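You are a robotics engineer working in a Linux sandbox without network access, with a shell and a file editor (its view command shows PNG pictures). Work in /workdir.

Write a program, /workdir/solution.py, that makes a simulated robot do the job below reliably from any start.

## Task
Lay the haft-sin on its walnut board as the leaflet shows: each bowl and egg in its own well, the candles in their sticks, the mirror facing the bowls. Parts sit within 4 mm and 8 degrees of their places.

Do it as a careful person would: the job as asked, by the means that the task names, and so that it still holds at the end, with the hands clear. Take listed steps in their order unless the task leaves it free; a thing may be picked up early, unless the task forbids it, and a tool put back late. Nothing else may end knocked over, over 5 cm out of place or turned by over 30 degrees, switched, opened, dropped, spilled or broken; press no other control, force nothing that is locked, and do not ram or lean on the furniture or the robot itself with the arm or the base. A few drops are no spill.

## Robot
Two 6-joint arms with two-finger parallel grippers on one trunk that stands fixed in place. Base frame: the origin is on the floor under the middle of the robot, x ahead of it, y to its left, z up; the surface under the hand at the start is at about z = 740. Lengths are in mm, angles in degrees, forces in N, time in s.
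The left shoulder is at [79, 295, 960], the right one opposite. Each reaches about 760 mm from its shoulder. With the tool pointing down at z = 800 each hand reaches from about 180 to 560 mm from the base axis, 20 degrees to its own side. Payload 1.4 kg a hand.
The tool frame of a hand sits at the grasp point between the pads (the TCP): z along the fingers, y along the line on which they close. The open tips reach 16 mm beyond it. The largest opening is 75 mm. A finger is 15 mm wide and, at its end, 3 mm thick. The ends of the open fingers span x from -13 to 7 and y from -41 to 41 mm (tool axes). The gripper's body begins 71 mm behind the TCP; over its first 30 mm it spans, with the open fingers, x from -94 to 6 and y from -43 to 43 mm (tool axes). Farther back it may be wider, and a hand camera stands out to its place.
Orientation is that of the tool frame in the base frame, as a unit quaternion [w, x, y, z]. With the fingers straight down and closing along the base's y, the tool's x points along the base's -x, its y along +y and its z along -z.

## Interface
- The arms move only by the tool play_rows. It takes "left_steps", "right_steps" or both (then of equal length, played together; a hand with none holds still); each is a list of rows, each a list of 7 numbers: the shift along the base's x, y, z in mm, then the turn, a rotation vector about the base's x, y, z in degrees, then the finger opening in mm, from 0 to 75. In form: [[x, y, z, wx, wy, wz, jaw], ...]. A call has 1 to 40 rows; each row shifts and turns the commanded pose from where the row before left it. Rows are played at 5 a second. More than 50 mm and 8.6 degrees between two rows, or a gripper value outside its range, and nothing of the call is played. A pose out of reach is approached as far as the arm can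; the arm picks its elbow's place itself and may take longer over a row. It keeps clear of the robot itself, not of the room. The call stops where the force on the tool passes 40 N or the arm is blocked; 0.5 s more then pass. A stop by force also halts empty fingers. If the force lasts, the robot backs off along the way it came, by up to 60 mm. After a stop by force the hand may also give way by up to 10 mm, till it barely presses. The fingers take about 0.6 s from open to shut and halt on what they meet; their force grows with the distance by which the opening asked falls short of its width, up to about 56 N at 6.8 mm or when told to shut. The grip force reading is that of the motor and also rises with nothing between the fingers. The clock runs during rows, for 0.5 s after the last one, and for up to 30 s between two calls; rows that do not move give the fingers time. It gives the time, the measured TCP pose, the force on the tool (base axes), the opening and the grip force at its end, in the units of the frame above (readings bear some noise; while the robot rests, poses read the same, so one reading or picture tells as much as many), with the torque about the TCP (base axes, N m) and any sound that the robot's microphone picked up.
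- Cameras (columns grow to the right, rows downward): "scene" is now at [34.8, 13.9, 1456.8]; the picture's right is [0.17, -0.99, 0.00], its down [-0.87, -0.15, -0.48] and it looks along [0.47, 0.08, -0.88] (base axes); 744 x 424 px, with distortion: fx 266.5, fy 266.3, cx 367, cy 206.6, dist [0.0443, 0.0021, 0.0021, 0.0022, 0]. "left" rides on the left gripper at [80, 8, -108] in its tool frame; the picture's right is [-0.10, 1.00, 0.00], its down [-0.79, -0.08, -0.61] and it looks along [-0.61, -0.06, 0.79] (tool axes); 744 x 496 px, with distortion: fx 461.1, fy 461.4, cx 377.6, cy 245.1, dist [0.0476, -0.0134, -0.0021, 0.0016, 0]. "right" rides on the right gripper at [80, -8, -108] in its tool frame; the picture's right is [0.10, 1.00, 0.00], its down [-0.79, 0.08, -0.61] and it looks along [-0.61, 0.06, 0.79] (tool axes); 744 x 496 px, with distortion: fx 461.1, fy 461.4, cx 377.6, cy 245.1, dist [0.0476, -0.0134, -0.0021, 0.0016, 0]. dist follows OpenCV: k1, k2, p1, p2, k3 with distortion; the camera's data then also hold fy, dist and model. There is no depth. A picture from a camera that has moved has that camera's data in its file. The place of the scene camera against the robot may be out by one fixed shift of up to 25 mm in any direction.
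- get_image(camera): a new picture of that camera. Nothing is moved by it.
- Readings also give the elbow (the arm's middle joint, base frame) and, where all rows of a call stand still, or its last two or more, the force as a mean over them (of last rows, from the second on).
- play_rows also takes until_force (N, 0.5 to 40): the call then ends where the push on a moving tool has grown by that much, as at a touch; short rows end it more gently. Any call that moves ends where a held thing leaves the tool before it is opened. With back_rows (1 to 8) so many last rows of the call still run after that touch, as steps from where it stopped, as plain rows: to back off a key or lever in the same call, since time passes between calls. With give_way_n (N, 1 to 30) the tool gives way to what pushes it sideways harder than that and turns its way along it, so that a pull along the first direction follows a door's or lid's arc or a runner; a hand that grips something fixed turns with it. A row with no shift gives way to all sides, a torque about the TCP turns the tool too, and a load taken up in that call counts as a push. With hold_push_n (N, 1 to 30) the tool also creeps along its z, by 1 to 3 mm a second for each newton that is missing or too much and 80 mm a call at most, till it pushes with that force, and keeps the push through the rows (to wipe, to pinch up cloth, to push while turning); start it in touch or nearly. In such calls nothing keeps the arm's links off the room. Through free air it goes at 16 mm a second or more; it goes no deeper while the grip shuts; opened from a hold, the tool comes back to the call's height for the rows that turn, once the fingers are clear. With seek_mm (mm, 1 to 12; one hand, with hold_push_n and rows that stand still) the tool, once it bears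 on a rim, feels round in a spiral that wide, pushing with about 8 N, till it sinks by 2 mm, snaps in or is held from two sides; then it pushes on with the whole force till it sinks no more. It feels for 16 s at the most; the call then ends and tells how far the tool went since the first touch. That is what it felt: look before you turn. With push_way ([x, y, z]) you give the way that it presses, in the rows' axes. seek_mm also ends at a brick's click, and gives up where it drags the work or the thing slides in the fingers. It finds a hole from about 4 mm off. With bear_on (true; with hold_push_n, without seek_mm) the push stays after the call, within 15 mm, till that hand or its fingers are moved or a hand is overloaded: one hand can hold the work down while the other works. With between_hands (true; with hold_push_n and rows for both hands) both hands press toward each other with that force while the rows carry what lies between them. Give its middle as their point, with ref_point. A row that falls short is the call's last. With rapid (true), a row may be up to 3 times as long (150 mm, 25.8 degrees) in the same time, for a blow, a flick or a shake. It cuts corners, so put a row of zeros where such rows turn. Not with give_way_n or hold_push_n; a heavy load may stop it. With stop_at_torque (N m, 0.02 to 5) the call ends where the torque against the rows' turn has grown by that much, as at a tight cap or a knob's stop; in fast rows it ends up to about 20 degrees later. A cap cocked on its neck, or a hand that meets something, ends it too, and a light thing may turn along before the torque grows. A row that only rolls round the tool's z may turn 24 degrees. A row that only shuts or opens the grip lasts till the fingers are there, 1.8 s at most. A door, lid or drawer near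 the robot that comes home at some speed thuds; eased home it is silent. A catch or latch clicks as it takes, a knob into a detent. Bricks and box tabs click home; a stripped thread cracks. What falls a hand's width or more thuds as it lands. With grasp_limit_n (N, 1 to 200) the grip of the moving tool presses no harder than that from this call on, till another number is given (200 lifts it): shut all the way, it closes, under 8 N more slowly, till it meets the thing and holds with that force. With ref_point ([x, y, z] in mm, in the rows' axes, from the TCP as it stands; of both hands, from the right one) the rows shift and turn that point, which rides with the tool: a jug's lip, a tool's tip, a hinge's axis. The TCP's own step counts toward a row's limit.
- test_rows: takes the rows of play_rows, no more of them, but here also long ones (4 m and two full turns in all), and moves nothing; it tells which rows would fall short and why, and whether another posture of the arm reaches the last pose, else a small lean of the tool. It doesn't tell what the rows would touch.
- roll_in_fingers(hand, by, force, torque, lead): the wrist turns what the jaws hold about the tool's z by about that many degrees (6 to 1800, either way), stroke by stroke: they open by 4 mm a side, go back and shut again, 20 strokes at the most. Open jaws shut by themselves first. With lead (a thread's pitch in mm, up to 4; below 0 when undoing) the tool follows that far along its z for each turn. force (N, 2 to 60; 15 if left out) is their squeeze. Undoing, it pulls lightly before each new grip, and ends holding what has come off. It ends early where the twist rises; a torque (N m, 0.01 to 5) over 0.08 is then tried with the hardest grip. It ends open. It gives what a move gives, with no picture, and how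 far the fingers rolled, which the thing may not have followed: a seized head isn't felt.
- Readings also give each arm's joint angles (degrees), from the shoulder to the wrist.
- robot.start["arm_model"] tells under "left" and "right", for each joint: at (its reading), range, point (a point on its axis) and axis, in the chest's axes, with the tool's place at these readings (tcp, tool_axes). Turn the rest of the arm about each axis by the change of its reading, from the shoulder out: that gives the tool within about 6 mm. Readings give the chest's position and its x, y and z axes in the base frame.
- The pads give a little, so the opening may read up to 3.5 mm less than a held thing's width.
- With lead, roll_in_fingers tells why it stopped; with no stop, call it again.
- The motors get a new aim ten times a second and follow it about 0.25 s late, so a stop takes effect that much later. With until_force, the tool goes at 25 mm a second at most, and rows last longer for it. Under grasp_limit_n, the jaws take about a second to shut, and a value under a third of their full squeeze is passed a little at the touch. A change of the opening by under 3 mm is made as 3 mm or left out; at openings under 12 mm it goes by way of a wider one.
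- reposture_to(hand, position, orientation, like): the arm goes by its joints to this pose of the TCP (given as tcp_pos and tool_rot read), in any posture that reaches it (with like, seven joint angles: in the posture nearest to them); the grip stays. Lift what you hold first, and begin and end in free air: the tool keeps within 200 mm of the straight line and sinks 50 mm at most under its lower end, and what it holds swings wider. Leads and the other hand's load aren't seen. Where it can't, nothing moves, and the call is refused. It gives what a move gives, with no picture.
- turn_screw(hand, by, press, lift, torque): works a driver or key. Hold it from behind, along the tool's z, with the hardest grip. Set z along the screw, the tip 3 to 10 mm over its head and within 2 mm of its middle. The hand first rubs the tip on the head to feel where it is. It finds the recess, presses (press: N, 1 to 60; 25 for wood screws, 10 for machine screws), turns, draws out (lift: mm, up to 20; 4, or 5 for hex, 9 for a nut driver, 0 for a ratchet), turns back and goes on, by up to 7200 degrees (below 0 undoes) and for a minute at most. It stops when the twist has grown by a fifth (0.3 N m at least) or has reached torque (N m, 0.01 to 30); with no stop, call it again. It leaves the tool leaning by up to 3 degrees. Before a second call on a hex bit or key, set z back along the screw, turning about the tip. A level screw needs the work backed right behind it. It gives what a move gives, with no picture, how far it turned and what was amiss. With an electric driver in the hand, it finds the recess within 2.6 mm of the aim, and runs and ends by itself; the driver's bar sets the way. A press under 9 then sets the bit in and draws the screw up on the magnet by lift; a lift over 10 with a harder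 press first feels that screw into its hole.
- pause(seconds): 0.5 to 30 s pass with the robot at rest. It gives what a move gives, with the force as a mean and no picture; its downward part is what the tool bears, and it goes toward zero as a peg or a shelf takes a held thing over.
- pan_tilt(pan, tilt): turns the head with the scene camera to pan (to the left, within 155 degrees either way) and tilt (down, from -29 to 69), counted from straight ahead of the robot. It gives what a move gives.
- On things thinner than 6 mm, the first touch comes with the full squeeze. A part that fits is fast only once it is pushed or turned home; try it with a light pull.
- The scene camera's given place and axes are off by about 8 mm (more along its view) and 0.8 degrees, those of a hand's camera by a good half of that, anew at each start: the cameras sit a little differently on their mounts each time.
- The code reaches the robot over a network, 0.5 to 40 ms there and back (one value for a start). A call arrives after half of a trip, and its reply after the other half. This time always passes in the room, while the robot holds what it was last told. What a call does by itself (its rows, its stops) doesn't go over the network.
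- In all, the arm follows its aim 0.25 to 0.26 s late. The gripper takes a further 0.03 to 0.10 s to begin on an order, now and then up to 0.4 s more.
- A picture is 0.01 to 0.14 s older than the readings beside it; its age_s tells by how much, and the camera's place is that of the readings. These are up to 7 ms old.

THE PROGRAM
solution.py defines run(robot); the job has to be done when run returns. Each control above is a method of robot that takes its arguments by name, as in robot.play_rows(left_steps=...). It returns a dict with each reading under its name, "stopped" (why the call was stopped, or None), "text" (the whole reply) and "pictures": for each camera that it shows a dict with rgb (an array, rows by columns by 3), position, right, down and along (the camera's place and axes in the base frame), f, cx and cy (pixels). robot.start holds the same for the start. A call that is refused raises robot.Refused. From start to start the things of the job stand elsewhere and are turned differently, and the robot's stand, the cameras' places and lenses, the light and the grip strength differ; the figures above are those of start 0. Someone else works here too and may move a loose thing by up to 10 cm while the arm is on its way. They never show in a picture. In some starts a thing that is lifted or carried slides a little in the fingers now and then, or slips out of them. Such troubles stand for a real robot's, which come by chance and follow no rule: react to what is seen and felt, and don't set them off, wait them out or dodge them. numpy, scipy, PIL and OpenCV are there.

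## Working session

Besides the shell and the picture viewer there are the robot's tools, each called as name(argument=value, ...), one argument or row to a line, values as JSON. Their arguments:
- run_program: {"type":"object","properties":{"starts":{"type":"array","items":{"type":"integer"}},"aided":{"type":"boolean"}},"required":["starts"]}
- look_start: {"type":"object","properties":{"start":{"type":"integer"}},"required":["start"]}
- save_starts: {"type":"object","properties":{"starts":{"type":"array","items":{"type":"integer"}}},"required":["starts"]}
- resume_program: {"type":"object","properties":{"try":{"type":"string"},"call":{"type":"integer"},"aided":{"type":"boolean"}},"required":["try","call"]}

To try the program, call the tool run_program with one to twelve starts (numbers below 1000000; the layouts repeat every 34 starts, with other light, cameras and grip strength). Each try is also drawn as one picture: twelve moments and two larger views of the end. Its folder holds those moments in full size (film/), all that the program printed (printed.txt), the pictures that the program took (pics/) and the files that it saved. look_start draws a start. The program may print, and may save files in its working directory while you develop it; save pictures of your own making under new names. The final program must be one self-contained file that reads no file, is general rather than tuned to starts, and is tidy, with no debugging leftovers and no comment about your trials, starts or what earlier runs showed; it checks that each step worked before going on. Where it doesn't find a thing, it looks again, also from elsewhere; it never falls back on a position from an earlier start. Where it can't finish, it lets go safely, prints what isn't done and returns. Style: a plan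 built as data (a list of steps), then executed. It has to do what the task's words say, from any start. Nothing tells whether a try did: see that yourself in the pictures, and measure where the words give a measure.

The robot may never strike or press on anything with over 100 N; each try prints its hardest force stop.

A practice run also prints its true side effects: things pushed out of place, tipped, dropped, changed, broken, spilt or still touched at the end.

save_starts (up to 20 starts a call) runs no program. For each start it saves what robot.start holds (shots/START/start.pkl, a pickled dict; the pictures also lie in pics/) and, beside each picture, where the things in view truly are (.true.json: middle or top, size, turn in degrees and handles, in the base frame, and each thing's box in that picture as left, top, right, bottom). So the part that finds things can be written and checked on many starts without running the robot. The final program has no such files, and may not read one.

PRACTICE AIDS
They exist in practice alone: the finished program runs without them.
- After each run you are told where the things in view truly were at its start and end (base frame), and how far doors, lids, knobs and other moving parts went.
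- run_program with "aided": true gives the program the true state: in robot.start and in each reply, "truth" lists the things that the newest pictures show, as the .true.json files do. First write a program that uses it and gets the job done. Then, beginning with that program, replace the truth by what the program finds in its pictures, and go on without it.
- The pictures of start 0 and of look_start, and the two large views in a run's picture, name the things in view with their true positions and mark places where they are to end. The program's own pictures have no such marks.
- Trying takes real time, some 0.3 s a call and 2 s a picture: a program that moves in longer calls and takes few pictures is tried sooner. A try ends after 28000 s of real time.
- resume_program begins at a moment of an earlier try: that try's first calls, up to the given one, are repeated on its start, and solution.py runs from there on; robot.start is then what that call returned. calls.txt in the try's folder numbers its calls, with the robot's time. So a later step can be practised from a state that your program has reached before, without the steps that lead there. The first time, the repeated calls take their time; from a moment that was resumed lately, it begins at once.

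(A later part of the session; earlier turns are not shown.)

```bash
cd /workdir && cat src/c_view.py src/d_shapes.py src/e_fit.py
```

```text
# ---------------------------------------------------------------- pictures

MARGIN = 70


class View:
    """One picture with its lens, the camera's pose and, for a hand's camera, the fingers' frames as it sees them."""

    def __init__(self, picture, pose, fingers=()):
        self.rgb = np.asarray(picture["rgb"])
        self.height, self.width = self.rgb.shape[:2]
        self.focal = np.array([picture["f"], picture.get("fy", picture["f"])])
        self.centre = np.array([picture["cx"], picture["cy"]])
        self.dist = picture.get("dist", np.zeros(5))
        self.pose, self.fingers = pose, fingers
        self.colours = cv2.GaussianBlur(self.rgb.astype(np.float32), (0, 0), 0.6)
        self.log = np.log(self.colours + 25)

    @cached_property
    def edge_maps(self):
        """How clearly an edge passes each pixel, for eight ways of its normal; padded by MARGIN."""
        smooth = cv2.GaussianBlur(self.colours, (0, 0), 0.8)
        gx, gy = (cv2.Sobel(smooth, cv2.CV_32F, *d) / 8 for d in ((1, 0), (0, 1)))
        xx, xy, yy = (cv2.GaussianBlur((a * b).sum(-1), (0, 0), 0.8) for a, b in ((gx, gx), (gx, gy), (gy, gy)))
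        maps = [np.maximum((xx - yy) * np.cos(a) + 2 * xy * np.sin(a), 0) ** 2 / (xx + yy + 40) ** 2
                for a in np.arange(8, dtype=np.float32) * np.pi / 4]
        return np.pad(maps, ((0, 0), (MARGIN, MARGIN), (MARGIN, MARGIN)))

    def hides(self, points, things):
        """Which points lie behind the fingers or behind one of these things."""
        blocked, eye = np.zeros(len(points), bool), self.pose.p
        solids = [(self.pose @ frame, FINGER) for frame in self.fingers]
        for thing in things:
            middle = thing.pose([0, 0, thing.shape.height / 2]) - eye
            aside = norm(np.cross(unit(points - eye), middle), axis=1)
            if (aside < 3 + np.hypot(thing.shape.height / 2, thing.shape.radius)).any():
                solids.append((thing.pose, thing.shape.pieces))
        for frame, pieces in solids:
            for piece in pieces:
                blocked |= piece.blocks(frame.local(eye), frame.local(points), 1.0)
        return blocked

    def pixels(self, local):
        """Pixels of points given in the camera's frame."""
        depth = np.maximum(local[..., 2], 5.0)
        x, y = np.clip(local[..., 0] / depth, -1.8, 1.8), np.clip(local[..., 1] / depth, -1.8, 1.8)
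        k1, k2, p1, p2, k3 = self.dist
        r2 = x * x + y * y
        radial = 1 + r2 * (k1 + np.minimum(r2, 2) * (k2 + r2 * k3))
        return np.stack([x * radial + 2 * p1 * x * y + p2 * (r2 + 2 * x * x),
                         y * radial + p1 * (r2 + 2 * y * y) + 2 * p2 * x * y], -1) * self.focal + self.centre

    def project(self, points):
        return self.pixels(self.pose.local(points))

    def inside(self, uv, border=5):
        return ((uv >= border) & (uv < np.array([self.width, self.height]) - 1 - border)).all(-1)

    def at(self, image, uv):
        """Nearest-pixel values."""
        return image[np.clip(np.round(uv[..., 1]).astype(int), 0, self.height - 1),
                     np.clip(np.round(uv[..., 0]).astype(int), 0, self.width - 1)]

    def cover(self, things, grow):
        """Mask of the pixels that the fingers and these things take up."""
        mask = np.zeros((self.height, self.width), np.uint8)
        hulls = [frame(piece.points) for frame in self.fingers for piece in FINGER]
        hulls += [np.vstack([frame(FINGER[-1].points[FINGER[-1].points[:, 2] < -45]) for frame in self.fingers])] if hulls else []
        hulls += [self.pose.local(thing.pose(piece.points)) for thing in things for piece in thing.shape.pieces]
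        for hull in hulls:
            if (hull[:, 2] > 10).sum() > 2:
                uv = np.round(self.pixels(hull[hull[:, 2] > 10])).astype(np.int32)
                cv2.fillConvexPoly(mask, cv2.convexHull(uv), 1)
        return cv2.dilate(mask, np.ones((2 * grow + 1, 2 * grow + 1), np.uint8))

    def edge_marks(self, frame, points, tangents, outward):
        """Pixels and outward normals of contour points of a frame given relative to the camera."""
        local = frame(points)
        uv = self.pixels(local)
        along = self.pixels(local + 0.1 * tangents @ frame.R.T) - uv
        normal = unit(np.stack([along[:, 1], -along[:, 0]], -1))
        away = ((self.pixels(local + 0.1 * outward @ frame.R.T) - uv) * normal).sum(1)
        return uv, normal * np.where(away < 0, -1, 1)[:, None]

    def profiles(self, image, uv, normal, offsets):
        """Values of an image across the contour, averaged a little along it."""
        side = np.stack([normal[:, 1], -normal[:, 0]], -1)[:, None]
        grid = uv[:, None] + offsets[None, :, None] * normal[:, None]
        maps = [(grid + k * side).astype(np.float32) for k in (-1, 0, 1)]
        return sum(cv2.remap(image, m, None, cv2.INTER_LINEAR, borderMode=cv2.BORDER_REPLICATE) for m in maps) / 3


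def square(reach):
    """All whole pixel shifts up to this reach, row by row."""
    return np.moveaxis(np.mgrid[-reach:reach + 1, -reach:reach + 1][::-1], 0, -1).reshape(-1, 2)


def peaks(response, offsets):
    """Strongest local maximum of each row: its offset and its height."""
    inner = response[:, 1:-1]
    inner = np.where((inner >= response[:, :-2]) & (inner >= response[:, 2:]), inner, -1e9)
    rows, best = np.arange(len(response)), inner.argmax(1) + 1
    a, b, c = response[rows, best - 1], response[rows, best], response[rows, best + 1]
    shift = np.clip(0.5 * (a - c) / np.minimum(a - 2 * b + c, -1e-9), -1, 1)
    return offsets[best] + shift * (offsets[1] - offsets[0]), inner.max(1)


def adjust(pose, misses, prior, prior_cov, noise, width):
    """Robust Gauss-Newton fit of a pose to pixel misses, held by a prior. Also gives the data's information."""
    stiffness = np.linalg.inv(prior_cov)
    probes = np.diag([.01, .01, .01, 1e-4, 1e-4, 1e-4])
    for scale in (4 * width, 2 * width, width, width, width):
        miss = misses(pose)
        slope = np.array([(misses(pose.moved(d)) - miss) / d.sum() for d in probes]).T
        weighted = slope.T / (1 + (miss / scale) ** 2) / noise ** 2
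        information = weighted @ slope
        pose = pose.moved(-np.linalg.solve(information + stiffness, weighted @ miss + stiffness @ (pose - prior)))
    return pose, information


# ---------------------------------------------------------------- the board

# Board frame: origin in the middle of its top, x toward the mirror, y to the left.
BOARD_HALF = np.array([115.0, 170.0])
BOWLS = ["garlic", "sumac", "coins", "senjed", "apple", "sprouts", "samanu"]
WELLS = {"garlic": (-72, 120), "sumac": (-72, 40), "coins": (-72, -40), "senjed": (-72, -120),
         "apple": (4, 80), "sprouts": (4, 0), "samanu": (4, -80), "pink egg": (4, 143), "yellow egg": (4, -143),
         "left stick": (78, 112), "right stick": (78, -112)}


RING, LABEL, SEAM, RIM = range(4)


def board_marks():
    """Contour points on the brass rings, labels, seams and rim: point, tangent, bright-to-dark way, type, group."""
    def line(centre, way, half, kind, spacing=5):
        tangent = np.cross(UP, way)
        points = centre + np.linspace(-half, half, int(2 * half / spacing) + 1)[:, None] * tangent
        return np.c_[points, np.tile(np.r_[tangent, way, kind], (len(points), 1))]

    groups, (ahead, left, _) = [], np.eye(3)
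    angle = np.arange(40) * np.pi / 20
    radial = np.c_[np.cos(angle), np.sin(angle), 0 * angle]
    for name, (x, y) in WELLS.items():
        radius = 13.9 if "egg" in name else 21.37 if "stick" in name else 17.87
        groups.append(np.c_[[x, y, 0.45] + radius * radial, np.cross(UP, radial), radial, np.full(40, RING)])
        if name in BOWLS:
            groups.append(np.vstack([line([x - 32.05, y, 0] + sign * way * size, sign * way, half, LABEL, spacing)
                                     for way, size, half, spacing in ((ahead, 5.8, 25, 5), (left, 28.27, 3, 2))
                                     for sign in (1, -1)]))
    rest = [line([45, 0, -0.25], ahead, 165, SEAM), line([99, 0, 0], -ahead, 25, LABEL, 3)]
    for sign in (1, -1):
        rest += [line([x, sign * 28.5, -0.25], left, 6, SEAM, 1.5) for x in (55, 107)]
        rest += [line([-35, sign * 140, -0.25], ahead, 25, SEAM), line([-35, sign * 40, -0.25], ahead, 7, SEAM)]
        rest += [line(sign * ahead * 115, -sign * ahead, 165, RIM, 6), line(sign * left * 170, -sign * left, 110, RIM, 6)]
    groups.append(np.vstack(rest))
    marks = np.vstack(groups)
    return (*np.split(marks[:, :9], 3, axis=1), marks[:, 9], np.concatenate([[k] * len(g) for k, g in enumerate(groups)]))


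MARKS = board_marks()


def match_board(view, camera, hidden, reach):
    """Match each ring and label within `reach` pixels: their middles on the board and in the picture."""
    points, tangents, darker, kinds, group = MARKS
    smooth = cv2.GaussianBlur(view.log[..., 1], (0, 0), 1.5)
    gx, gy = (cv2.Sobel(smooth, cv2.CV_32F, *d) / 8 for d in ((1, 0), (0, 1)))
    maps = [gx, gy] + [cv2.Sobel(g, cv2.CV_32F, *d) / 8 for g, d in ((gx, (1, 0)), (gx, (0, 1)), (gy, (0, 1)))]
    pad = reach + 31
    maps = np.pad(np.stack(maps, -1) * (1 - hidden)[..., None], ((pad, pad), (pad, pad), (0, 0)))
    uv, normal = view.edge_marks(camera.inv(), points, tangents, darker)
    near, scores = view.inside(uv, -30), {}
    for k in range(group.max()):
        members = np.nonzero((group == k) & near)[0]
        if len(members) > 12:
            scores[k] = 0
            for i in members:
                (u, v), (x, y) = np.round(uv[i]).astype(int) + pad, normal[i]
                kernel = [0, 0, -50 * x * x, -100 * x * y, -50 * y * y] if kinds[i] == RING else [-10 * x, -10 * y, 0, 0, 0]
                window = maps[v - reach:v + reach + 1, u - reach:u + reach + 1]
                scores[k] = scores[k] + np.clip(window @ np.float32(kernel), -0.3, 1) / (group == k).sum()
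    middles, found = [], []
    if scores:
        total = cv2.GaussianBlur(sum(cv2.dilate(s, np.ones((13, 13))) for s in scores.values()), (0, 0), 3)
        shifts = square(reach)
        agreement = np.exp(-((shifts - shifts[total.argmax()]) ** 2).sum(1) / 650)
        for k, score in scores.items():
            best = (score.ravel() * agreement).argmax()
            if score.ravel()[best] > 0.3:
                middles.append(points[group == k].mean(0))
                found.append(view.pixels(camera.local(middles[-1])) + shifts[best])
    return np.array(middles), np.array(found)


def track_board(view, prior, prior_cov, hidden, rough=False):
    """The camera's pose in the board's frame, its information and the number of marks that fit; None if too few do."""
    points, tangents, darker, kinds, _ = MARKS
    camera = prior
    for reach in (50, 14) if rough else ():
        middles, found = match_board(view, camera, hidden, reach)
        if len(middles) < 3:
            return None
        camera, _ = adjust(camera, lambda c: (view.pixels(c.local(middles)) - found).ravel(), prior, prior_cov, 2, 2)
    side_shows = (kinds == RIM) & (((camera.p - points) * darker).sum(1) < 0)
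    darker = np.where(side_shows[:, None], -darker, darker)
    green = np.ascontiguousarray(view.log[..., 1])
    for reach in (6, 3, 2) if rough else (14, 7, 3, 2):
        uv, normal = view.edge_marks(camera.inv(), points, tangents, darker)
        offsets = np.arange(-reach - 5, reach + 5.1, 0.5)
        profile = view.profiles(green, uv, normal, offsets)
        ridge, step = -200 * gaussian_filter1d(profile, 2.4, order=2), -33 * gaussian_filter1d(profile, 1.6, order=1)
        response = np.choose(kinds.astype(int)[:, None], [ridge, step, -1.5 * (ridge + np.abs(step)), step])
        shift, strength = peaks(response[:, 9:-9], offsets[9:-9])
        visible = view.inside(uv, 4) & (view.at(hidden, uv) == 0)
        good = visible & (strength > 0.6)
        if good.sum() < 20:
            return None
        found = (uv + normal * shift[:, None])[good]

        def misses(c):
            return ((view.pixels(c.local(points[good])) - found) * normal[good]).sum(1)

        camera, information = adjust(camera, misses, prior, prior_cov, 1.0, max(0.5, reach / 5))
    fitting = (np.abs(misses(camera)) < 0.8).sum()
    return (camera, information, fitting) if fitting > max(20, 0.4 * visible.sum()) else None


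def search_board(view, around, span, hidden):
    """The board's pose within `span` mm of a point, from its pattern of labels and wells, and how well that matches."""
    grain, best = 3.0, (-1, None)
    offsets = np.arange(-span - 180, span + 181, grain)
    grid = np.stack([*np.meshgrid(offsets, offsets, indexing="ij"), np.zeros((len(offsets),) * 2)], -1)
    x, y = np.meshgrid(np.arange(-123, 124, grain), np.arange(-177, 178, grain), indexing="ij")
    pattern = 0.4 * ((np.abs(x) > BOARD_HALF[0]) | (np.abs(y) > BOARD_HALF[1])) * (x > -100)
    for name, (a, b) in WELLS.items():
        pattern = pattern + ((np.abs(x - a + 32) < 6) & (np.abs(y - b) < 28)) * (name in BOWLS)
    pattern = cv2.GaussianBlur(pattern.astype(np.float32), (0, 0), 1.0)
    light = cv2.GaussianBlur(view.log[..., 1], (0, 0), 1.0)
    for yaw in np.arange(-24, 25, 2) * DEG:
        frame = Pose.upright([*around[:2], BOARD_Z], yaw)
        uv = view.project(frame(grid)).astype(np.float32)
        top, shown = cv2.remap(light, uv, None, cv2.INTER_LINEAR), np.float32(view.inside(uv) & (view.at(hidden, uv) == 0))
        detail = (top - cv2.blur(top * shown, (13, 13)) / (cv2.blur(shown, (13, 13)) + 1e-3)) * shown
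        match = cv2.matchTemplate(np.clip(detail, -0.4, 0.8), pattern - cv2.blur(pattern, (13, 13)), cv2.TM_CCOEFF_NORMED)
        i, j = np.unravel_index(match.argmax(), match.shape)
        if match[i, j] > best[0]:
            best = (match[i, j], frame @ Pose((offsets[i] - x[0, 0], offsets[j] - y[0, 0], 0)))
    return best[::-1]


def calibrate(arm):
    """Fit the arm's calibration to the sightings (motor angles, lean, camera pose, covariance) of its camera."""
    sightings = arm.sightings
    for _ in range(3 if len(sightings) < 12 else 1):
        information = np.diag(CAL_SPREAD ** -2.0)
        pull = information @ (CAL_MEAN - arm.cal)
        for q, lean, seen, cov in sightings:
            camera, slope = arm.camera(q, lean)
            miss, weight = seen - camera, np.linalg.inv(cov + spread(0.35, 0.08))
            if len(sightings) >= 12:
                weight = weight / (1 + miss @ weight @ miss / 30)
            information = information + slope.T @ weight @ slope
            pull = pull + slope.T @ weight @ miss
        arm.cal_cov = np.linalg.inv(information)
        arm.cal = arm.cal + arm.cal_cov @ pull


# ---------------------------------------------------------------- shapes

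class Piece:
    """A convex solid of one colour."""

    def __init__(self, points, colour=None, sharp=True):
        self.hull = ConvexHull(points)
        self.points, self.colour, self.sharp = self.hull.points[self.hull.vertices], colour, sharp
        self.planes = np.unique(np.round(self.hull.equations, 4), axis=0)

    def distance(self, points):
        """Distance of points from the solid, a little short near its edges; negative inside."""
        return (points @ self.planes[:, :3].T + self.planes[:, 3]).max(-1)

    def blocks(self, eye, points, grow):
        """Whether the solid lies between the eye and each point."""
        start = self.planes[:, :3] @ eye + self.planes[:, 3] - grow
        rate = (points - eye) @ self.planes[:, :3].T
        crossing = -start / np.where(np.abs(rate) < 1e-9, 1e-9, rate)
        enter, leave = np.where(rate < 0, crossing, 0).max(1), np.where(rate < 0, 1, crossing).min(1)
        return enter < np.minimum(leave, 1)

    def edges(self):
        """Rows of point, tangent and both faces' normals along the solid's edges."""
        normals, rows = self.hull.equations[:, :3], []
        for face, neighbours in enumerate(self.hull.neighbors):
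            for corner, other in enumerate(neighbours):
                if other > face and normals[face] @ normals[other] < 0.9999:
                    a, b = self.hull.points[np.delete(self.hull.simplices[face], corner)]
                    rows += [np.r_[p, unit(b - a), normals[face], normals[other]] for p in stitches(a, b)]
        return np.array(rows)

    def skin(self, spacing):
        """Points spread over the surface."""
        mix = np.array([(i, j, 12 - i - j) for i in range(13) for j in range(13 - i)]) / 12
        points = np.vstack([self.points, (mix @ self.hull.points[self.hull.simplices]).reshape(-1, 3)])
        return points[np.unique(np.round(points / spacing), axis=0, return_index=True)[1]]


def stitches(a, b):
    count = int(norm(b - a) / 2) + 1
    return a + (b - a) * (np.arange(count)[:, None] + 0.5) / count


def ring(radius, z, count=40):
    angle = np.arange(count) * 2 * np.pi / count
    return np.c_[radius * np.cos(angle), radius * np.sin(angle), np.full(count, z)]


def lathe(colour, *profile, sharp=True):
    return Piece(np.vstack([ring(r, z, 40 if sharp else 16) for r, z in profile]), colour, sharp)


def box(xs, ys, zs, colour=None):
    return Piece([(x, y, z) for x in xs for y in ys for z in zs], colour)


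def arch(x, radius, bottom):
    angle = np.linspace(0, np.pi, 21)
    outline = np.r_[[[radius, bottom]], np.c_[radius * np.cos(angle), 85.5 + radius * np.sin(angle)], [[-radius, bottom]]]
    return np.c_[np.full(len(outline), x), outline]


class Shape:
    """Convex pieces and lines drawn on them; the origin is in the middle of the underside."""

    def __init__(self, pieces, lines=()):
        self.pieces = pieces
        self.points = np.vstack([piece.points for piece in pieces])
        self.height, self.radius = self.points[:, 2].max(), norm(self.points[:, :2], axis=1).max()
        self.skin = np.vstack([piece.skin(7) for piece in pieces])
        rows = []
        for piece in pieces:
            if piece.sharp:
                edges = piece.edges()
                gaps = [other.distance(edges[:, :3]) for other in pieces if other is not piece]
                rows.append(edges[np.min(gaps + [np.ones(len(edges))], axis=0) > 0.3])
        for loop, normal in lines:
            rows += [np.r_[p, unit(b - a), normal, 0, 0, 0] for a, b in zip(loop, np.roll(loop, 1, 0)) for p in stitches(a, b)]
        self.edges = np.vstack(rows)
        ways = np.vstack([ring(np.cos(a), np.sin(a), 12) for a in np.arange(-2, 3) * 0.7])
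        self.envelope = Piece(self.points[(ways @ self.points.T).argmax(1)])

    def contour(self, eye):
        """Points and tangents of the outlines and creases seen from the eye (in the shape's frame)."""
        points, tangents, first, second = np.split(self.edges, 4, axis=1)
        sight = unit(eye - points)
        a, b = (first * sight).sum(1), (second * sight).sum(1)
        crease = ((first * second).sum(1) < 0.3) & (np.minimum(a, b) >= 0) & (np.maximum(a, b) > 0.2)
        chosen = np.nonzero((a * b < 0) | crease)[0]
        for piece in self.pieces:
            chosen = chosen[~piece.blocks(eye, points[chosen], -0.25)]
        return points[chosen], tangents[chosen]


def bowl(*contents):
    return Shape([lathe("teal", (16.5, 0), (16.5, 10)), lathe("teal", (16.5, 10), (26.5, 19), (27, 34)),
                  lathe("contents", *contents, sharp=False)])


def egg(colour):
    return Shape([lathe("brass", (12.5, 0), (12.5, 8), (5, 13)),
                  lathe(colour, *[(19 * np.sin(a) * (1 + 0.1 * np.cos(a)), 37.5 - 25.5 * np.cos(a))
                                  for a in np.linspace(0.15, 3, 14)])])


SHAPES = {
    "garlic": bowl((21, 34), (19, 46), (3, 57)), "apple": bowl((21, 34), (22, 48), (15, 63), (2, 70)),
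    "sprouts": bowl((22, 34), (24, 60)), "senjed": bowl((24, 34), (20, 44), (8, 49)),
    "coins": bowl((23, 34), (14, 45)), "sumac": bowl((23, 34), (8, 41)), "samanu": bowl((23, 34), (10, 37)),
    "pink egg": egg("pink"), "yellow egg": egg("yellow"),
    "stick": Shape([lathe("brass", (20, 0), (20, 7), (5, 19)), lathe("brass", (5, 19), (8, 31), (5, 44), sharp=False),
                    lathe("brass", (5, 42), (13.3, 46), (13.3, 68))], [(ring(10, 68), UP)]),
    "candle": Shape([lathe("red", (8, 0), (8, 78), (3, 85)), lathe(None, (1, 85), (1, 92), sharp=False)]),
    "foot": Shape([box((-16, 16), (-27.5, 27.5), (0, 7), "brass"), box((-11.8, 11.8), (-24.8, 24.8), (7, 23.5), "brass")],
                  [(np.array([(-4.6, -15.7, 23.5), (-4.6, 15.7, 23.5), (4.6, 15.7, 23.5), (4.6, -15.7, 23.5)]), UP)]),
    "mirror": Shape([box((-3, 3), (-15, 15), (0, 18), "brass"), Piece(np.r_[arch(-4, 28.5, 18), arch(4, 28.5, 18)])],
                    [(arch(-4, 24, 22.5), (-1, 0, 0))]),
    "board": Shape([box(BOARD_HALF[0] * np.array([-1, 1]), BOARD_HALF[1] * np.array([-1, 1]), (-22, -1.6))]),
    "candle holder": Shape([lathe("wood", (16, 0), (16, 16))]),
    "mirror holder": Shape([box((-12, 12), (-25, 25), (0, 17), "wood")]),
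}

# The hand in its tool frame. A finger's pad lies in the plane y = 0; rows are z, x from, x to, thickness.
FINGER = [Piece([(x, y, z) for z, back, front, thick in rows for x in (back, front) for y in (0, thick)])
          for rows in (((17, -11, 4, 3), (0, -21, 5, 6), (-20, -35, 5, 11)),
                       ((-20, -35, 5, 11), (-38, -58, 6, 21)), ((-38, -58, 6, 21), (-50, -97, 6, 30), (-67, -100, 6, 30)))]
HAND = [box((-97, 6), (-56, 56), (-105, -62)), Piece(np.r_[ring(34, -85, 12), ring(34, -205, 12)] + [-44, 0, 0]),
        box((-145, -44), (-36, 36), (-205, -133)), box((-15, 80), (-16, 16), (-128, -112)), box((66, 102), (-27, 27), (-135, -99))]
FINGER_POINTS = np.vstack([piece.points for piece in FINGER])
HAND_POINTS = np.vstack([piece.skin(30) for piece in HAND])


def finger_frames(tool, width):
    """Frames of both fingers; one is mirrored."""
    return [tool @ Pose((0, side * width / 2, 0), np.diag([1, side, 1])) for side in (1, -1)]


# ---------------------------------------------------------------- fitting shapes to pictures

def outline(view, shape, pose, others):
    """The shape's contour where the picture can show it: points (own frame), pixels and normals."""
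    points, tangents = shape.contour(pose.local(view.pose.p))
    uv, normal = view.edge_marks(view.pose.inv() @ pose, points, tangents, 0 * tangents)
    chosen = np.nonzero(view.inside(uv))[0]
    chosen = chosen[np.unique(np.round(uv[chosen] / 2.5), axis=0, return_index=True)[1]]
    chosen = chosen[~view.hides(pose(points[chosen]), others)]
    return points[chosen], uv[chosen], normal[chosen]


def slide(view, uv, normal, reach):
    """The shift within `reach` pixels at which a contour lies best on edges, and how well (0 to 1)."""
    maps, score = view.edge_maps, 0
    ways = np.round(np.arctan2(normal[:, 1], normal[:, 0]) / np.pi * len(maps)).astype(int) % len(maps)
    for way, (u, v) in zip(ways, np.round(uv).astype(int) + MARGIN):
        score = score + maps[way, v - reach:v + reach + 1, u - reach:u + reach + 1]
    shifts = square(reach)
    score = score.ravel() / len(uv) * (1 - 0.1 * (shifts ** 2).sum(1) / reach ** 2)
    return shifts[score.argmax()], score.max()


def snap(view, uv, normal, reach):
    """Offsets of the nearest clear edges along the normals, and their strength."""
    offsets = np.arange(-reach - 3, reach + 3.1, 0.5)
    slope = gaussian_filter1d(view.profiles(view.colours, uv, normal, offsets), 1.4, axis=1, order=1)
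    response = 2 * norm(slope, axis=-1)[:, 5:-5]
    offsets = offsets[5:-5]
    crest = np.pad((response[:, 1:-1] >= response[:, :-2]) & (response[:, 1:-1] >= response[:, 2:]), ((0, 0), (1, 1)))
    merit = crest * np.tanh(response / 14) * np.exp(-0.7 * (offsets / reach) ** 2)
    near = np.abs(offsets - offsets[merit.argmax(1)][:, None]) < 0.6
    return peaks(np.where(near, response, 0) * (merit.max(1) > 0)[:, None], offsets)


def fit_shape(views, shape, prior, prior_cov, others, reach=8, start=None):
    """Fit a shape's pose to pictures, searching `reach` pixels in the first; gives the pose and the share of edges found."""
    pose, share, view = start or prior, 0.0, views[0]
    points, uv, normal = outline(view, shape, pose, others)
    if len(points) < 15:
        return pose, share
    if reach:
        found = (uv + slide(view, uv, normal, reach)[0])[::4]
        pose, _ = adjust(pose, lambda p: (view.project(p(points[::4])) - found).ravel(), prior, prior_cov, 3.0, 5.0)
    for reach in (4, 2.5, 2):
        matches, count = [], 0
        for view in views:
            points, uv, normal = outline(view, shape, pose, others)
            if len(points):
                shift, strength = snap(view, uv, normal, reach)
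                good, count = strength > 4, count + len(points)
                matches.append((view, points[good], (uv + normal * shift[:, None])[good], normal[good]))
        if sum(len(match[1]) for match in matches) < 10:
            return pose, 0.0

        def misses(p):
            return np.concatenate([((v.project(p(x)) - found) * n).sum(1) for v, x, found, n in matches])

        pose, _ = adjust(pose, misses, prior, prior_cov, 1.5, 0.7)
        share = (np.abs(misses(pose)) < 1.1).sum() / count
    return pose, share


def standing(shift, yaw=0.01, tilt=0.01, height=0.3):
    """Covariance of a thing that stands on a known level."""
    return np.diag(np.array([shift, shift, height, tilt * DEG, tilt * DEG, yaw * DEG]) ** 2)


def gripped(tool, pose, shift, angle):
    """Covariance of a held part that may have slid and swung between the pads by so many mm and degrees."""
    carry = np.kron(np.eye(2), tool.R)
    carry[:3, 3:] = -skew(pose.p - tool.p) @ tool.R
    return carry @ np.diag(np.array([shift, 0.6, shift, 0.7 * DEG, angle * DEG, 0.7 * DEG]) ** 2) @ carry.T
```

```bash
cd /workdir && cat src/f_table.py src/h_plan.py
```

```text
# ---------------------------------------------------------------- what stands where

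class Part:
    """A thing of the set, or a holder, with its pose and the seat that it is in."""

    def __init__(self, kind, pose):
        self.kind, self.shape, self.pose, self.seat = kind, SHAPES[kind], pose, None


class Seat:
    """A place for a part: `offset` from the board or from another part, `depth` under the rim."""

    def __init__(self, name, base, offset, depth):
        self.name, self.base, self.offset, self.depth = name, base, offset, depth

    def on(self, base_pose):
        pose = base_pose @ self.offset
        return Pose.upright(pose.p, pose.yaw)

    @property
    def pose(self):
        return self.on(self.base.pose)


class Table:
    """The board and the things round it, as obstacles and as covers in pictures."""

    def __init__(self, pose):
        self.pose, self.parts, self.holders = pose, [], []

    def things(self, *ignored):
        return [thing for thing in self.parts + self.holders if thing not in ignored]

    def part_in(self, name):
        return next((part for part in self.parts if part.seat and part.seat.name == name), None)

    def holder_of(self, part):
        return next((holder for holder in self.holders if norm(holder.pose.p - part.pose.p) < 5), None)

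    def resting_place(self, part):
        """The seat to which a part can be put back."""
        holder = self.holder_of(part)
        if holder:
            return Seat("stopover", holder, Pose(), holder.shape.height)
        return part.seat or Seat("stopover", self, self.pose.inv() @ part.pose, 0)

    def move(self, part, pose):
        """Note a part's new pose; its holder goes with it."""
        holder = self.holder_of(part)
        if holder:
            holder.pose = pose
        part.pose = pose

    def shift(self, pose):
        """Note the board's new pose; what is seated goes with it."""
        self.pose = Pose.upright([*pose.p[:2], BOARD_Z], pose.yaw)
        for part in 2 * [part for part in self.parts if part.seat and part.pose.p[2] > TRAY_Z + 5]:
            part.pose = part.seat.pose

    def covers(self, *ignored):
        return self.things(*ignored) + [Part("board", self.pose)]

    def obstacles(self, *ignored):
        return np.vstack([np.zeros((0, 3))] + [thing.pose(thing.shape.skin) for thing in self.things(*ignored)])

    def headroom(self, points):
        """Least distance of points from the trays, the board, the leaflet behind it and the robot's platform."""
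        x, y, z = self.pose.local(points).T
        board = np.maximum.reduce([np.abs(x) - BOARD_HALF[0], np.abs(y) - BOARD_HALF[1], z])
        leaflet = np.maximum.reduce([240 - x, np.abs(y) - 260, z - 260])
        platform = np.maximum(points[:, 0] - 170, points[:, 2] - 900)
        return min(board.min(), leaflet.min(), platform.min(), points[:, 2].min() - TRAY_Z - 4)

    def clearance(self, tool, opening, obstacles, tips=True):
        """Least distance (up to 40 mm) of the hand from everything; `tips` false lets the fingertips near the ground."""
        local = tool.local(obstacles)
        local = local[(np.abs(local - [-20, 0, -94]) < [165, 110, 150]).all(1)]
        folded = np.c_[local[:, 0], np.abs(local[:, 1]) - opening / 2, local[:, 2]]
        fingers = FINGER_POINTS[FINGER_POINTS[:, 2] < (20 if tips else 0)] + [0, opening / 2, 0]
        return min([piece.distance(local).min(initial=40) for piece in HAND]
                   + [piece.distance(folded).min(initial=40) for piece in FINGER]
                   + [self.headroom(tool(np.r_[HAND_POINTS, fingers, fingers * [1, -1, 1]]))])

    def load_clearance(self, shape, pose, obstacles):
        local = pose.local(obstacles)
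        local = local[norm(local[:, :2], axis=1) < shape.radius + 40]
        return min(shape.envelope.distance(local).min(initial=40), self.headroom(pose(shape.envelope.points)))


# ---------------------------------------------------------------- choosing arms and grips

# A grip: the width between the pads, its height on the part, how far toward the fingertips it lies,
# and the headings that it allows, counted from the part's own (None for a round part).
Grip = namedtuple("Grip", "width height depth headings")
GRIPS = {**{kind: [Grip(54, 28, 6, None)] for kind in BOWLS},
         "pink egg": [Grip(38, 35, 4, None)], "yellow egg": [Grip(38, 35, 4, None)],
         "stick": [Grip(26.6, 57, 4, None)], "candle": [Grip(16, 48, 3, None)],
         "foot": [Grip(49.6, 20.5, 10, (0, 180)), Grip(23.6, 20.5, 10, (90, -90))],
         "mirror": [Grip(57, 58, 2, (0,))]}
PITCHES = np.arange(-10, 66, 5) * DEG
APPROACH = 70.0
Leg = namedtuple("Leg", "cost arm grip pitch pick_heading seat place_heading")


def spare_opening(grip):
    return min(OPEN, grip.width + 20)


def grasp_pose(part_pose, grip, pitch, heading):
    axes = tool_axes(pitch, heading)
    return Pose(part_pose([0, 0, grip.height]) - axes @ [-4.5, 0, grip.depth], axes)


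def backed(tool, distance):
    return tool @ Pose((0, 0, -distance))


def stances(table, arm, part, pose, grip):
    """For each pitch, the cost and heading (from the part's own) of the best way to have the hand round a part at this pose."""
    bearing = arm.bearing(pose.p)
    headings = bearing + np.arange(-100, 101, 10) * DEG if grip.headings is None else \
        bearing + wrap(pose.yaw + np.array(grip.headings) * DEG - bearing)
    others = table.obstacles(part)
    others = others[norm(others - pose.p, axis=1) < 330]
    everything, opening, best = np.r_[others, pose(part.shape.skin)], spare_opening(grip), []
    for pitch in PITCHES:
        tools = [grasp_pose(pose, grip, pitch, heading) for heading in headings]
        p, R = np.array([t.p for t in tools]), np.array([t.R for t in tools])
        room = np.min([arm.room(arm.solve(p + shift, R)) for shift in (0, 30 * UP, -APPROACH * R[..., 2])], axis=0)
        strain = 0.1 * np.maximum(14 - room, 0) ** 2 + ((headings - bearing) / (35 * DEG)) ** 2 \
            + 0.5 * ((pitch - 15 * DEG) / (15 * DEG)) ** 2
        best.append((np.inf, 0.0))
        for k in np.argsort(strain):
            if room[k] < 2 or strain[k] > best[-1][0]:
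                continue
            gap = min(table.clearance(backed(tools[k], s), opening, everything, False) for s in (0, 20, 45, APPROACH))
            if gap > 2:
                gap = min([gap] + [table.clearance(tools[k].raised(s), opening, others) for s in (20, 45, 75)])
            if gap > 2:
                best[-1] = min(best[-1], (strain[k] + 0.4 * max(10 - gap, 0) ** 2, headings[k] - pose.yaw))
    return np.array(best)


def plan_leg(table, arms, part, source, seat, known):
    """The best arm and grip to take a part from a pose to a seat; `known` keeps what has been worked out."""
    def options(arm, pose, grip):
        key = (arm.name, grip, *np.round(np.r_[pose.p, pose.yaw], 2))
        if key not in known:
            known[key] = stances(table, arm, part, pose, grip)
        return known[key]

    legs = [Leg(np.inf, *[None] * 6)]
    for arm in arms:
        if min(arm.side * source.p[1], arm.side * seat.pose.p[1]) > -320:
            for grip in GRIPS[part.kind]:
                picks, places = options(arm, source, grip), options(arm, seat.pose, grip)
                k = (picks[:, 0] + places[:, 0]).argmin()
                legs.append(Leg(picks[k, 0] + places[k, 0], arm, grip, PITCHES[k], picks[k, 1], seat, places[k, 1]))
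    return min(legs, key=lambda leg: leg.cost)


def plan_route(table, arms, part, seat, stopovers):
    """The cost and first leg of the best route to a seat, directly or by way of a stopover."""
    known = {}
    leg = plan_leg(table, arms, part, part.pose, seat, known)
    best = (leg.cost, leg)
    for stopover in stopovers if leg.cost > 14 else ():
        first = plan_leg(table, arms, part, part.pose, stopover, known)
        if first.cost + 12 < best[0]:
            cost = first.cost + 12 + plan_leg(table, arms, part, stopover.pose, seat, known).cost
            best = min(best, (cost, first), key=lambda route: route[0])
    return best


def vantage(table, arm, point, distance, pitch, swing):
    """A free, reachable tool pose that shows a point above the fingertips, about at this distance, pitch and swing."""
    obstacles = table.obstacles(arm.load)
    options = [(far, p, s) for far in (1, 1.12, 0.88, 1.3) for p in range(-20, 41, 5) for s in range(-60, 61, 15)]
    for far, p, s in sorted(options, key=lambda o: (60 * (o[0] - 1)) ** 2 + o[1] ** 2 + (o[2] / 2) ** 2):
        axes = tool_axes((pitch + p) * DEG, arm.bearing(point) + (swing + s) * DEG)
        tool = Pose(point - axes @ (arm.camera_design.p + far * distance * np.array([-0.39, 0, 0.92])), axes)
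        if arm.room(arm.solve(tool.p, axes)) > 6 and table.clearance(tool, OPEN, obstacles) > 28:
            return tool
    raise Trouble("there is no place to look from")


def plan_path(table, arm, goal, opening):
    """Motor angles up, across and down to a tool pose, and the clearance at each."""
    start, obstacles, best = arm.pose(), table.obstacles(arm.load), (-np.inf, None, None)
    if arm.room(arm.solve(goal.p, goal.R)) < 0:
        raise Trouble("a pose is out of reach")
    for level in max(start.p[2], goal.p[2]) + np.arange(0, 220, 20):
        up, down = arm.climb(start, level), arm.climb(goal, level)
        up = [q for q in up if np.isfinite(q).all()] or [arm.q]
        count = int(np.abs(down[-1] - up[-1]).max() / (2 * DEG)) + 2
        path = np.r_[up, np.linspace(up[-1], down[-1], count)[1:-1], down[::-1]]
        gaps, margin = [], np.inf
        for q in path:
            tool = arm.pose(q)
            gaps.append(table.clearance(tool, opening, obstacles))
            if arm.load:
                gaps[-1] = min(gaps[-1], table.load_clearance(arm.load.shape, tool @ arm.hold, obstacles))
            away = [(tool - end) * [1, 1, 1, 100, 100, 100] for end in (start, goal)]
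            if min(norm(step) for step in away) > 8:
                margin = min(margin, gaps[-1] / min(20, 3 + 0.3 * min(norm(np.delete(step, 2)) for step in away)))
                if margin < best[0]:
                    break
        if margin > best[0]:
            best = (margin, path[1:], np.array(gaps[1:]))
        if margin >= 1:
            break
    if best[0] < 0.3:
        raise Trouble("there is no free way")
    return best[1:]
```

```bash
cd /workdir && cat src/i_job.py
```

```text
# ---------------------------------------------------------------- looking about

# Views for calibration and search: a point in the board's frame (y toward the arm's side), distance, pitch, swing.
BOARD_VIEWS = [((-40, 0), 430, 0, 0), ((30, -60), 310, 25, -20), ((-60, 90), 280, 0, 25),
               ((-20, 20), 280, 38, 10), ((50, 60), 310, 15, -45), ((-20, 0), 215, 20, 0)]
TRAY_VIEWS = [((-70, 300), 370, 0, 0), ((60, 270), 350, 15, 15), ((50, 370), 350, 15, -20)]
SEARCH_VIEWS = [(330, 5, 0), (300, 20, 25), (300, 20, -30), (420, 0, 0), (270, 30, 0)]


class Lookout:
    """Moves the hands about and keeps the picture of the table up to date."""

    def __init__(self, robot):
        self.robot = robot
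        self.arms = [Arm(robot, "left"), Arm(robot, "right")]
        self.table, self.busy = None, None

    def park(self, arm):
        goal = Pose([230, 500 * arm.side, 990], tool_axes(10 * DEG, 45 * DEG * arm.side))
        if self.table:
            self.travel(arm, goal, OPEN)
        else:
            arm.follow(np.linspace(arm.q, arm.solve(goal.p, goal.R), 10)[1:], 45, OPEN)
        self.busy = None

    def travel(self, arm, goal, jaw=None):
        """Go to a tool pose round the obstacles, once the other arm is out of the way."""
        if self.busy not in (arm, None):
            self.park(self.busy)
        self.busy = arm
        path, gaps = plan_path(self.table, arm, goal, max(arm.width, jaw or 0))
        arm.follow(path, np.clip(1.2 * gaps, 10, 45), jaw)

    def look(self, arm, touching=False, afresh=False):
        """A picture from a hand. Where it shows the board, the hand's place is corrected by it."""
        arm.drift = Pose()
        picture = self.robot.get_image(camera=arm.name)["pictures"][arm.name]
        if arm.load:
            arm.load.pose = arm.load_pose()
        (camera, slope), board = arm.camera(arm.q, arm.lean), self.table.pose
        view = View(picture, camera, finger_frames(arm.camera_mount.inv(), arm.width))
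        axes = np.kron(np.eye(2), board.R)
        cov = axes.T @ (slope @ arm.cal_cov @ slope.T + spread(1.5 if touching else 0.45, 0.12)) @ axes
        hidden, prior = view.cover(self.table.things(), 5), board.inv() @ camera
        if afresh or not arm.sightings:
            prior, cov = search_board(view, board.p, 120, hidden)[0].inv() @ camera, spread(25, 5)
        seen = track_board(view, prior, 2 * cov, hidden, afresh or len(arm.sightings) < 6)
        view.predicted = view.pose  # dbg
        if seen and afresh and norm((board @ seen[0]).p - camera.p) > 5:
            self.table.shift(camera @ seen[0].inv())
        elif seen:
            view.pose = board @ seen[0]
            if not touching:
                own_cov = axes @ np.linalg.inv(seen[1] + np.linalg.inv(spread(30, 5))) @ axes.T
                arm.sightings.append((arm.q, arm.lean, view.pose, own_cov))
                calibrate(arm)
            arm.drift = view.pose @ arm.camera(arm.q, arm.lean)[0].inv()
        view.on_board = bool(seen)
        record(self, arm, view, seen)  # dbg
        return view

    def look_at(self, arm, point, distance, pitch, swing, afresh=False):
        self.travel(arm, vantage(self.table, arm, point, distance, pitch, swing * arm.side), None if arm.load else OPEN)
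        return self.look(arm, afresh=afresh)

    def nearer_arm(self, point):
        return self.busy if self.busy and abs(point[1]) < 120 else self.arms[int(point[1] < 0)]

    def prepare(self):
        """Find the board, calibrate both arms on it, and find the parts."""
        for arm in self.arms:
            self.park(arm)
        picture = self.robot.get_image(camera="scene")["pictures"]["scene"]
        view = View(picture, stated_pose(picture))
        record(self, None, view, None)  # dbg
        pose, match = search_board(view, [450, 0], 300, view.cover([], 0))
        print("board", pose.p, pose.yaw / DEG, match)  # dbg
        self.table = Table(pose)
        views = []
        for arm in self.arms:
            for (x, y), *stance in BOARD_VIEWS + TRAY_VIEWS:
                views.append(self.look_at(arm, pose([x, y * arm.side, 0]), *stance))
        survey(self, views)

    def refit(self, view, part, shift, reach):
        """Measure a standing part anew; false if it isn't about where it was."""
        yaw = 0.01 if GRIPS[part.kind][0].headings is None else shift
        pose, share = fit_shape([view], part.shape, part.pose, standing(shift, yaw), self.table.covers(part), reach)
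        note("refit", part.kind, pose - part.pose, share)  # dbg
        if share > 0.42:
            self.table.move(part, pose)
        return share > 0.42

    def search(self, part):
        """Look from ever more sides for a part that isn't where it was thought to be."""
        spot, views = np.r_[part.pose.p[:2], TRAY_Z], []
        arm, part.seat = self.nearer_arm(spot), None
        for stance in SEARCH_VIEWS:
            views.append(self.look_at(arm, spot, *stance))
            if len(views) > 1 and relocate(self, views, part):
                return
        raise Trouble(f"the {part.kind} can't be found")


# ---------------------------------------------------------------- picking and placing

GRIP_FORCE = 35
# Square parts enter by one corner, set back from its walls: how far (mm) along their x and y, and how tilted (degrees).
CORNER_FIRST = {"foot": ((2.5, 2.5), (5, 3)), "mirror": ((0, 2), (0, 4))}
AIM_SHIFTS = [0, 0, 1.5, -1.5, 3, -3]


def corner_first(part, pose):
    """The pose in which a part's lowest corner is at the level of `pose`, and the way it must then slide."""
    (x, y), (tilt_x, tilt_y) = CORNER_FIRST.get(part.kind, ((0, 0), (0, 0)))
    way = turn(UP * wrap(pose.yaw, np.pi)) @ [x, y, 0]
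    tilted = pose.moved(np.r_[-way, turn(UP * wrap(pose.yaw, np.pi)) @ [-tilt_y * DEG, tilt_x * DEG, 0]])
    return tilted.raised(pose.p[2] - tilted(part.shape.points)[:, 2].min()), way


class Job(Lookout):
    def measure_hold(self, arm, view):
        """Find how the part lies in the fingers."""
        part, tool, covers = arm.load, arm.pose(), self.table.covers(arm.load)
        expected, best = tool @ arm.hold, (None, 0.3)
        for shift, angle, reach in ((2, 3, 10), (6, 10, 36)):
            pose, share = fit_shape([view], part.shape, expected, gripped(tool, expected, shift, angle), covers, reach)
            note("hold", part.kind, np.kron(np.eye(2), tool.R.T) @ (pose - expected), share)  # dbg
            best = max(best, (pose, share), key=lambda fit: fit[1])
            if share > 0.55:
                break
        part.pose = best[0] or expected
        arm.hold = tool.inv() @ part.pose

    def sight_seat(self, view, seat):
        """Where a picture shows a seat."""
        base = seat.base
        if base is self.table:
            return seat.pose
        cov = standing(1.2, 1.2 if base.kind in CORNER_FIRST else 0.01, 0.2, 0.8 if view.on_board else 1.5)
        pose, share = fit_shape([view], base.shape, base.pose, cov, self.table.covers(base), 8)
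        note("seat", base.kind, pose - base.pose, share)  # dbg
        return seat.on(pose if share > 0.4 else base.pose)

    def pick(self, part, leg):
        arm, grip = leg.arm, leg.grip
        for _ in range(3):
            planned = grasp_pose(part.pose, grip, leg.pitch, part.pose.yaw + leg.pick_heading)
            self.travel(arm, backed(planned, APPROACH), spare_opening(grip))
            if not self.refit(self.look(arm), part, 6, 30):
                raise Trouble(f"the {part.kind} isn't where it was")
            goal = grasp_pose(part.pose, grip, leg.pitch, part.pose.yaw + leg.pick_heading)
            if norm(goal.p - planned.p) < 10:
                break
        arm.follow(np.r_[arm.line(backed(goal, 35)), arm.line(backed(goal, 5), backed(goal, 35))])
        error = arm.settle(goal, np.diag([1, 1, 1, 30, 30, 40 if grip.headings else 8]), 1.3)
        if error > 5:
            raise Trouble(f"the hand doesn't get to the {part.kind}")
        arm.set_jaw(0, grasp_limit_n=GRIP_FORCE)
        note("grasp", part.kind, arm.pose() - goal, error, arm.width)  # dbg
        if abs(arm.width + 0.5 - grip.width) > 4:
            raise Trouble(f"the grip missed the {part.kind}")
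        arm.load, arm.load_width, arm.hold, part.seat = part, arm.width, arm.pose().inv() @ part.pose, None
        standing_pose = part.pose
        view, tool = self.look(arm, touching=True), arm.pose()
        cov = standing(1.5, 1.5 if grip.headings else 0.01, 0.7, 1.0)
        pose, share = fit_shape([view], part.shape, standing_pose, cov, self.table.covers(part), 8)
        note("gripped", part.kind, np.kron(np.eye(2), tool.R.T) @ (pose - standing_pose), share)  # dbg
        arm.hold = tool.inv() @ (pose if share > 0.4 else standing_pose)
        arm.follow(arm.line(tool.raised(30)), 8)

    def aim(self, arm, seat, spin, shift):
        """Hold the part just over its seat, so that lowering the shoulder alone takes it in. Gives the goal and the entry."""
        part = arm.load
        yaw_weight = 45 if part.kind in CORNER_FIRST else 8
        tolerance = 0.8 if part.kind == "candle" else 1.1 if seat.depth else 3
        for look in range(4):
            view = self.look(arm)
            self.measure_hold(arm, view)
            goal = (self.sight_seat(view, seat) @ spin).moved(shift * unit((seat.pose.p - view.pose.p) * [1, 1, 0]))
            entry = corner_first(part, goal.raised(seat.depth))[0] if seat.depth else goal
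            arc = arm.shoulder_arc(entry.p)[0]
            weights = np.diag([1, 1, 0.3, 30, 30, yaw_weight]) @ (np.eye(6) - np.outer(arc - np.eye(6)[2], np.eye(6)[2]))
            start = entry.moved(5 * arc)
            note("aim", seat.name, part.pose - start, norm(weights @ (start - part.pose)))  # dbg
            if norm(weights @ (start - part.pose)) < tolerance * (1 + 0.2 * look):
                break
            arm.settle(start, weights, 0.7 * tolerance, arm.hold)
        return goal, entry

    def insert(self, arm, seat, goal, entry):
        """Lower the part to the rim, slide its corner home if it has one, and press it down."""
        part, weights = arm.load, np.diag([1, 1, 1, 30, 30, 30])
        for _ in range(10):
            height = arm.load_pose().p[2] - entry.p[2] + 2.5
            if height < 0 or arm.strain() > 7:
                break
            arm.nudge(np.eye(6)[1] * -min(height + 1, 3) * arm.shoulder_arc(entry.p)[1], learn=0)
            note("  lower", "", arm.load_pose() - entry, arm.strain(), *arm.force)  # dbg
        way = corner_first(part, goal)[1]
        for _ in range(4 if way.any() and seat.depth else 0):
            now = arm.load_pose()
            miss = entry.moved(2.2 * way) - now
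            miss[:3] = *np.clip(miss[:2], -2, 2), -2 if arm.strain() < 4 else 0
            arm.nudge(arm.correction(miss, now.p, weights), learn=0)
            note("  slide", "", arm.load_pose() - goal, arm.strain(), *arm.force)  # dbg
        entered = False
        for _ in range(20):
            now = arm.load_pose()
            height = now.p[2] - goal.p[2]
            if not entered and height < seat.depth - 4.5:
                entered, goal = True, goal.moved((now.p - goal.p) * [0.5, 0.5, 0])
            if height < -4 or arm.strain() > (6 if height < 0.5 else 18 if entered and seat.depth > 10 else 10):
                break
            miss = (goal - now) * [0.6, 0.6, 0, 0.6, 0.6, 0.6] - 3 * np.eye(6)[2]
            arm.nudge(arm.correction(miss, now.p, weights), learn=0)
            note("  press", "", arm.load_pose() - goal, arm.strain(), *arm.force)  # dbg

    def place(self, leg):
        """Carry the held part to its seat and let go once it is seen to be in."""
        arm, seat, part = leg.arm, leg.seat, leg.arm.load
        spin = Pose.upright((0, 0, 0), leg.place_heading - leg.pick_heading)
        self.travel(arm, (seat.pose @ spin).raised(seat.depth + 15) @ arm.hold.inv())
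        for shift in AIM_SHIFTS:
            try:
                self.insert(arm, seat, *self.aim(arm, seat, spin, shift))
            except Stopped:
                if not arm.holding():
                    raise
            view = self.look(arm, touching=True)
            self.measure_hold(arm, view)
            height = part.pose.p[2] - self.sight_seat(view, seat).p[2]
            note("pressed", seat.name, part.pose - seat.pose @ spin, height)  # dbg
            if height < 3.3 or not seat.depth:
                arm.set_jaw(arm.load_width + 16)
                part.pose, part.seat, arm.load = seat.pose, seat, None
                arm.follow(arm.line(backed(arm.pose(), APPROACH)))
                return
            arm.follow(arm.line(arm.pose().raised(max(seat.depth - height, 0) + 10)), 4)
        raise Trouble(f"the {part.kind} doesn't go into its place")

    def is_seated(self, view, part):
        turnable = 1.5 if part.kind in CORNER_FIRST else 0.01
        cov = standing(2, turnable, 1.5, 2) if part.seat.depth else standing(3, 2 * turnable, 0.01, 1)
        pose, share = fit_shape([view], part.shape, part.seat.pose, cov, self.table.covers(part), 14)
        miss = pose - part.seat.pose
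        note("seated?", part.kind, miss, share)  # dbg
        return share > 0.4 and (norm(miss[:3]) < 4 and norm(miss[3:]) < 6 * DEG or not part.seat.depth)

    def confirm(self, arm, part):
        """Check that a part stayed in its seat, from where the hand is and if need be from elsewhere."""
        if not self.is_seated(self.look(arm), part) and not any(
                self.is_seated(self.look_at(arm, part.pose([0, 0, 20]), 230, 15, swing), part) for swing in (0, 30)):
            raise Trouble(f"the {part.kind} didn't stay in its place")

    def recover(self, leg, part, home):
        """After a failed leg: put down what is held, get the hand clear and find the part again."""
        arm = leg.arm
        if arm.holding():
            try:
                arm.follow(arm.climb(arm.pose(), arm.pose().p[2] + 20), 6)
                return self.place(leg._replace(seat=home, place_heading=leg.pick_heading))
            except Trouble:
                if arm.holding():
                    self.set_down(arm)
        arm.load = None
        if arm.jaw < 10 < arm.width:
            arm.set_jaw(arm.width + 16)
        arm.follow(arm.climb(arm.pose(), arm.pose().p[2] + 50), 8)
        self.search(part)

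    def set_down(self, arm):
        """Lower what is held till it bears on something."""
        for _ in range(60):
            if arm.strain() > 9 or not arm.holding():
                break
            arm.nudge(arm.correction(-4 * np.eye(6)[2], arm.pose().p, np.diag([1, 1, 1, 30, 30, 30])), learn=0)

    def stopovers(self, part, seat):
        """Places where a part can rest for the other hand, or for another grip."""
        if part.kind == "mirror":
            return []
        if part.kind == "candle":
            taken = [p.seat.base for p in self.table.parts if p.seat] + [seat.base]
            return [Seat("stopover", p, seat.offset, seat.depth) for p in self.table.parts if p.kind == "stick" and p not in taken]
        spots = [Seat("stopover", self.table, Pose((x, y, 0)), 0) for x in (-38, -72) for y in (0, 80, -80)]
        obstacles = self.table.obstacles(part)
        return [s for s in spots if self.table.load_clearance(part.shape, s.pose.raised(10), obstacles) > 8]

    def carry_out(self, step):
        """Bring a part of the step's kind into the step's place, in as many legs and tries as it takes."""
        base = self.table if step.base is None else self.table.part_in(step.base)
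        if base is None:
            raise Trouble(f"the {step.base} isn't in place")
        seat = Seat(step.name, base, Pose(step.offset), step.depth)
        for _ in range(7):
            loose = [p for p in self.table.parts if p.kind == step.kind and (p.seat is None or p.seat.name == "stopover")]
            routes = [(*plan_route(self.table, self.arms, p, seat, self.stopovers(p, seat)), p) for p in loose]
            cost, leg, part = min(routes, key=lambda route: route[0], default=(np.inf, None, None))
            if cost == np.inf:
                raise Trouble(f"no {step.kind} can be reached")
            print("==", seat.name, leg.arm.name, round(leg.pitch / DEG), leg.seat.name, round(cost))  # dbg
            home = self.table.resting_place(part)
            try:
                self.pick(part, leg)
                self.place(leg)
                self.confirm(leg.arm, part)
                if leg.seat is seat:
                    return
            except Trouble as trouble:
                print(f"{step.name}: {trouble}; trying again")
                self.recover(leg, part, home)
        raise Trouble("too many tries have failed")


# ---------------------------------------------------------------- the plan

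# A step: the place's name, the kind of part, what it stands in (None: the board), where, and how deep.
Step = namedtuple("Step", "name kind base offset depth")


def in_well(name, kind=None):
    return Step(name, kind or name, None, (*WELLS[name], -8), 8)


PLAN = [in_well("left stick", "stick"), in_well("right stick", "stick"), Step("foot", "foot", None, (82, 0, -8), 8),
        Step("left candle", "candle", "left stick", (0, 0, 53.5), 14.5),
        Step("right candle", "candle", "right stick", (0, 0, 53.5), 14.5),
        Step("mirror", "mirror", "foot", (0, 0, 7), 16.5),
        in_well("apple"), in_well("sprouts"), in_well("samanu"), in_well("pink egg"), in_well("yellow egg"),
        in_well("garlic"), in_well("sumac"), in_well("coins"), in_well("senjed")]


def run(robot):
    job = Job(robot)
    job.prepare()
    for step in PLAN:
        try:
            job.carry_out(step)
        except Trouble as trouble:
            print(f"Not done: {step.name} ({trouble})")
    job.park(job.busy)
```

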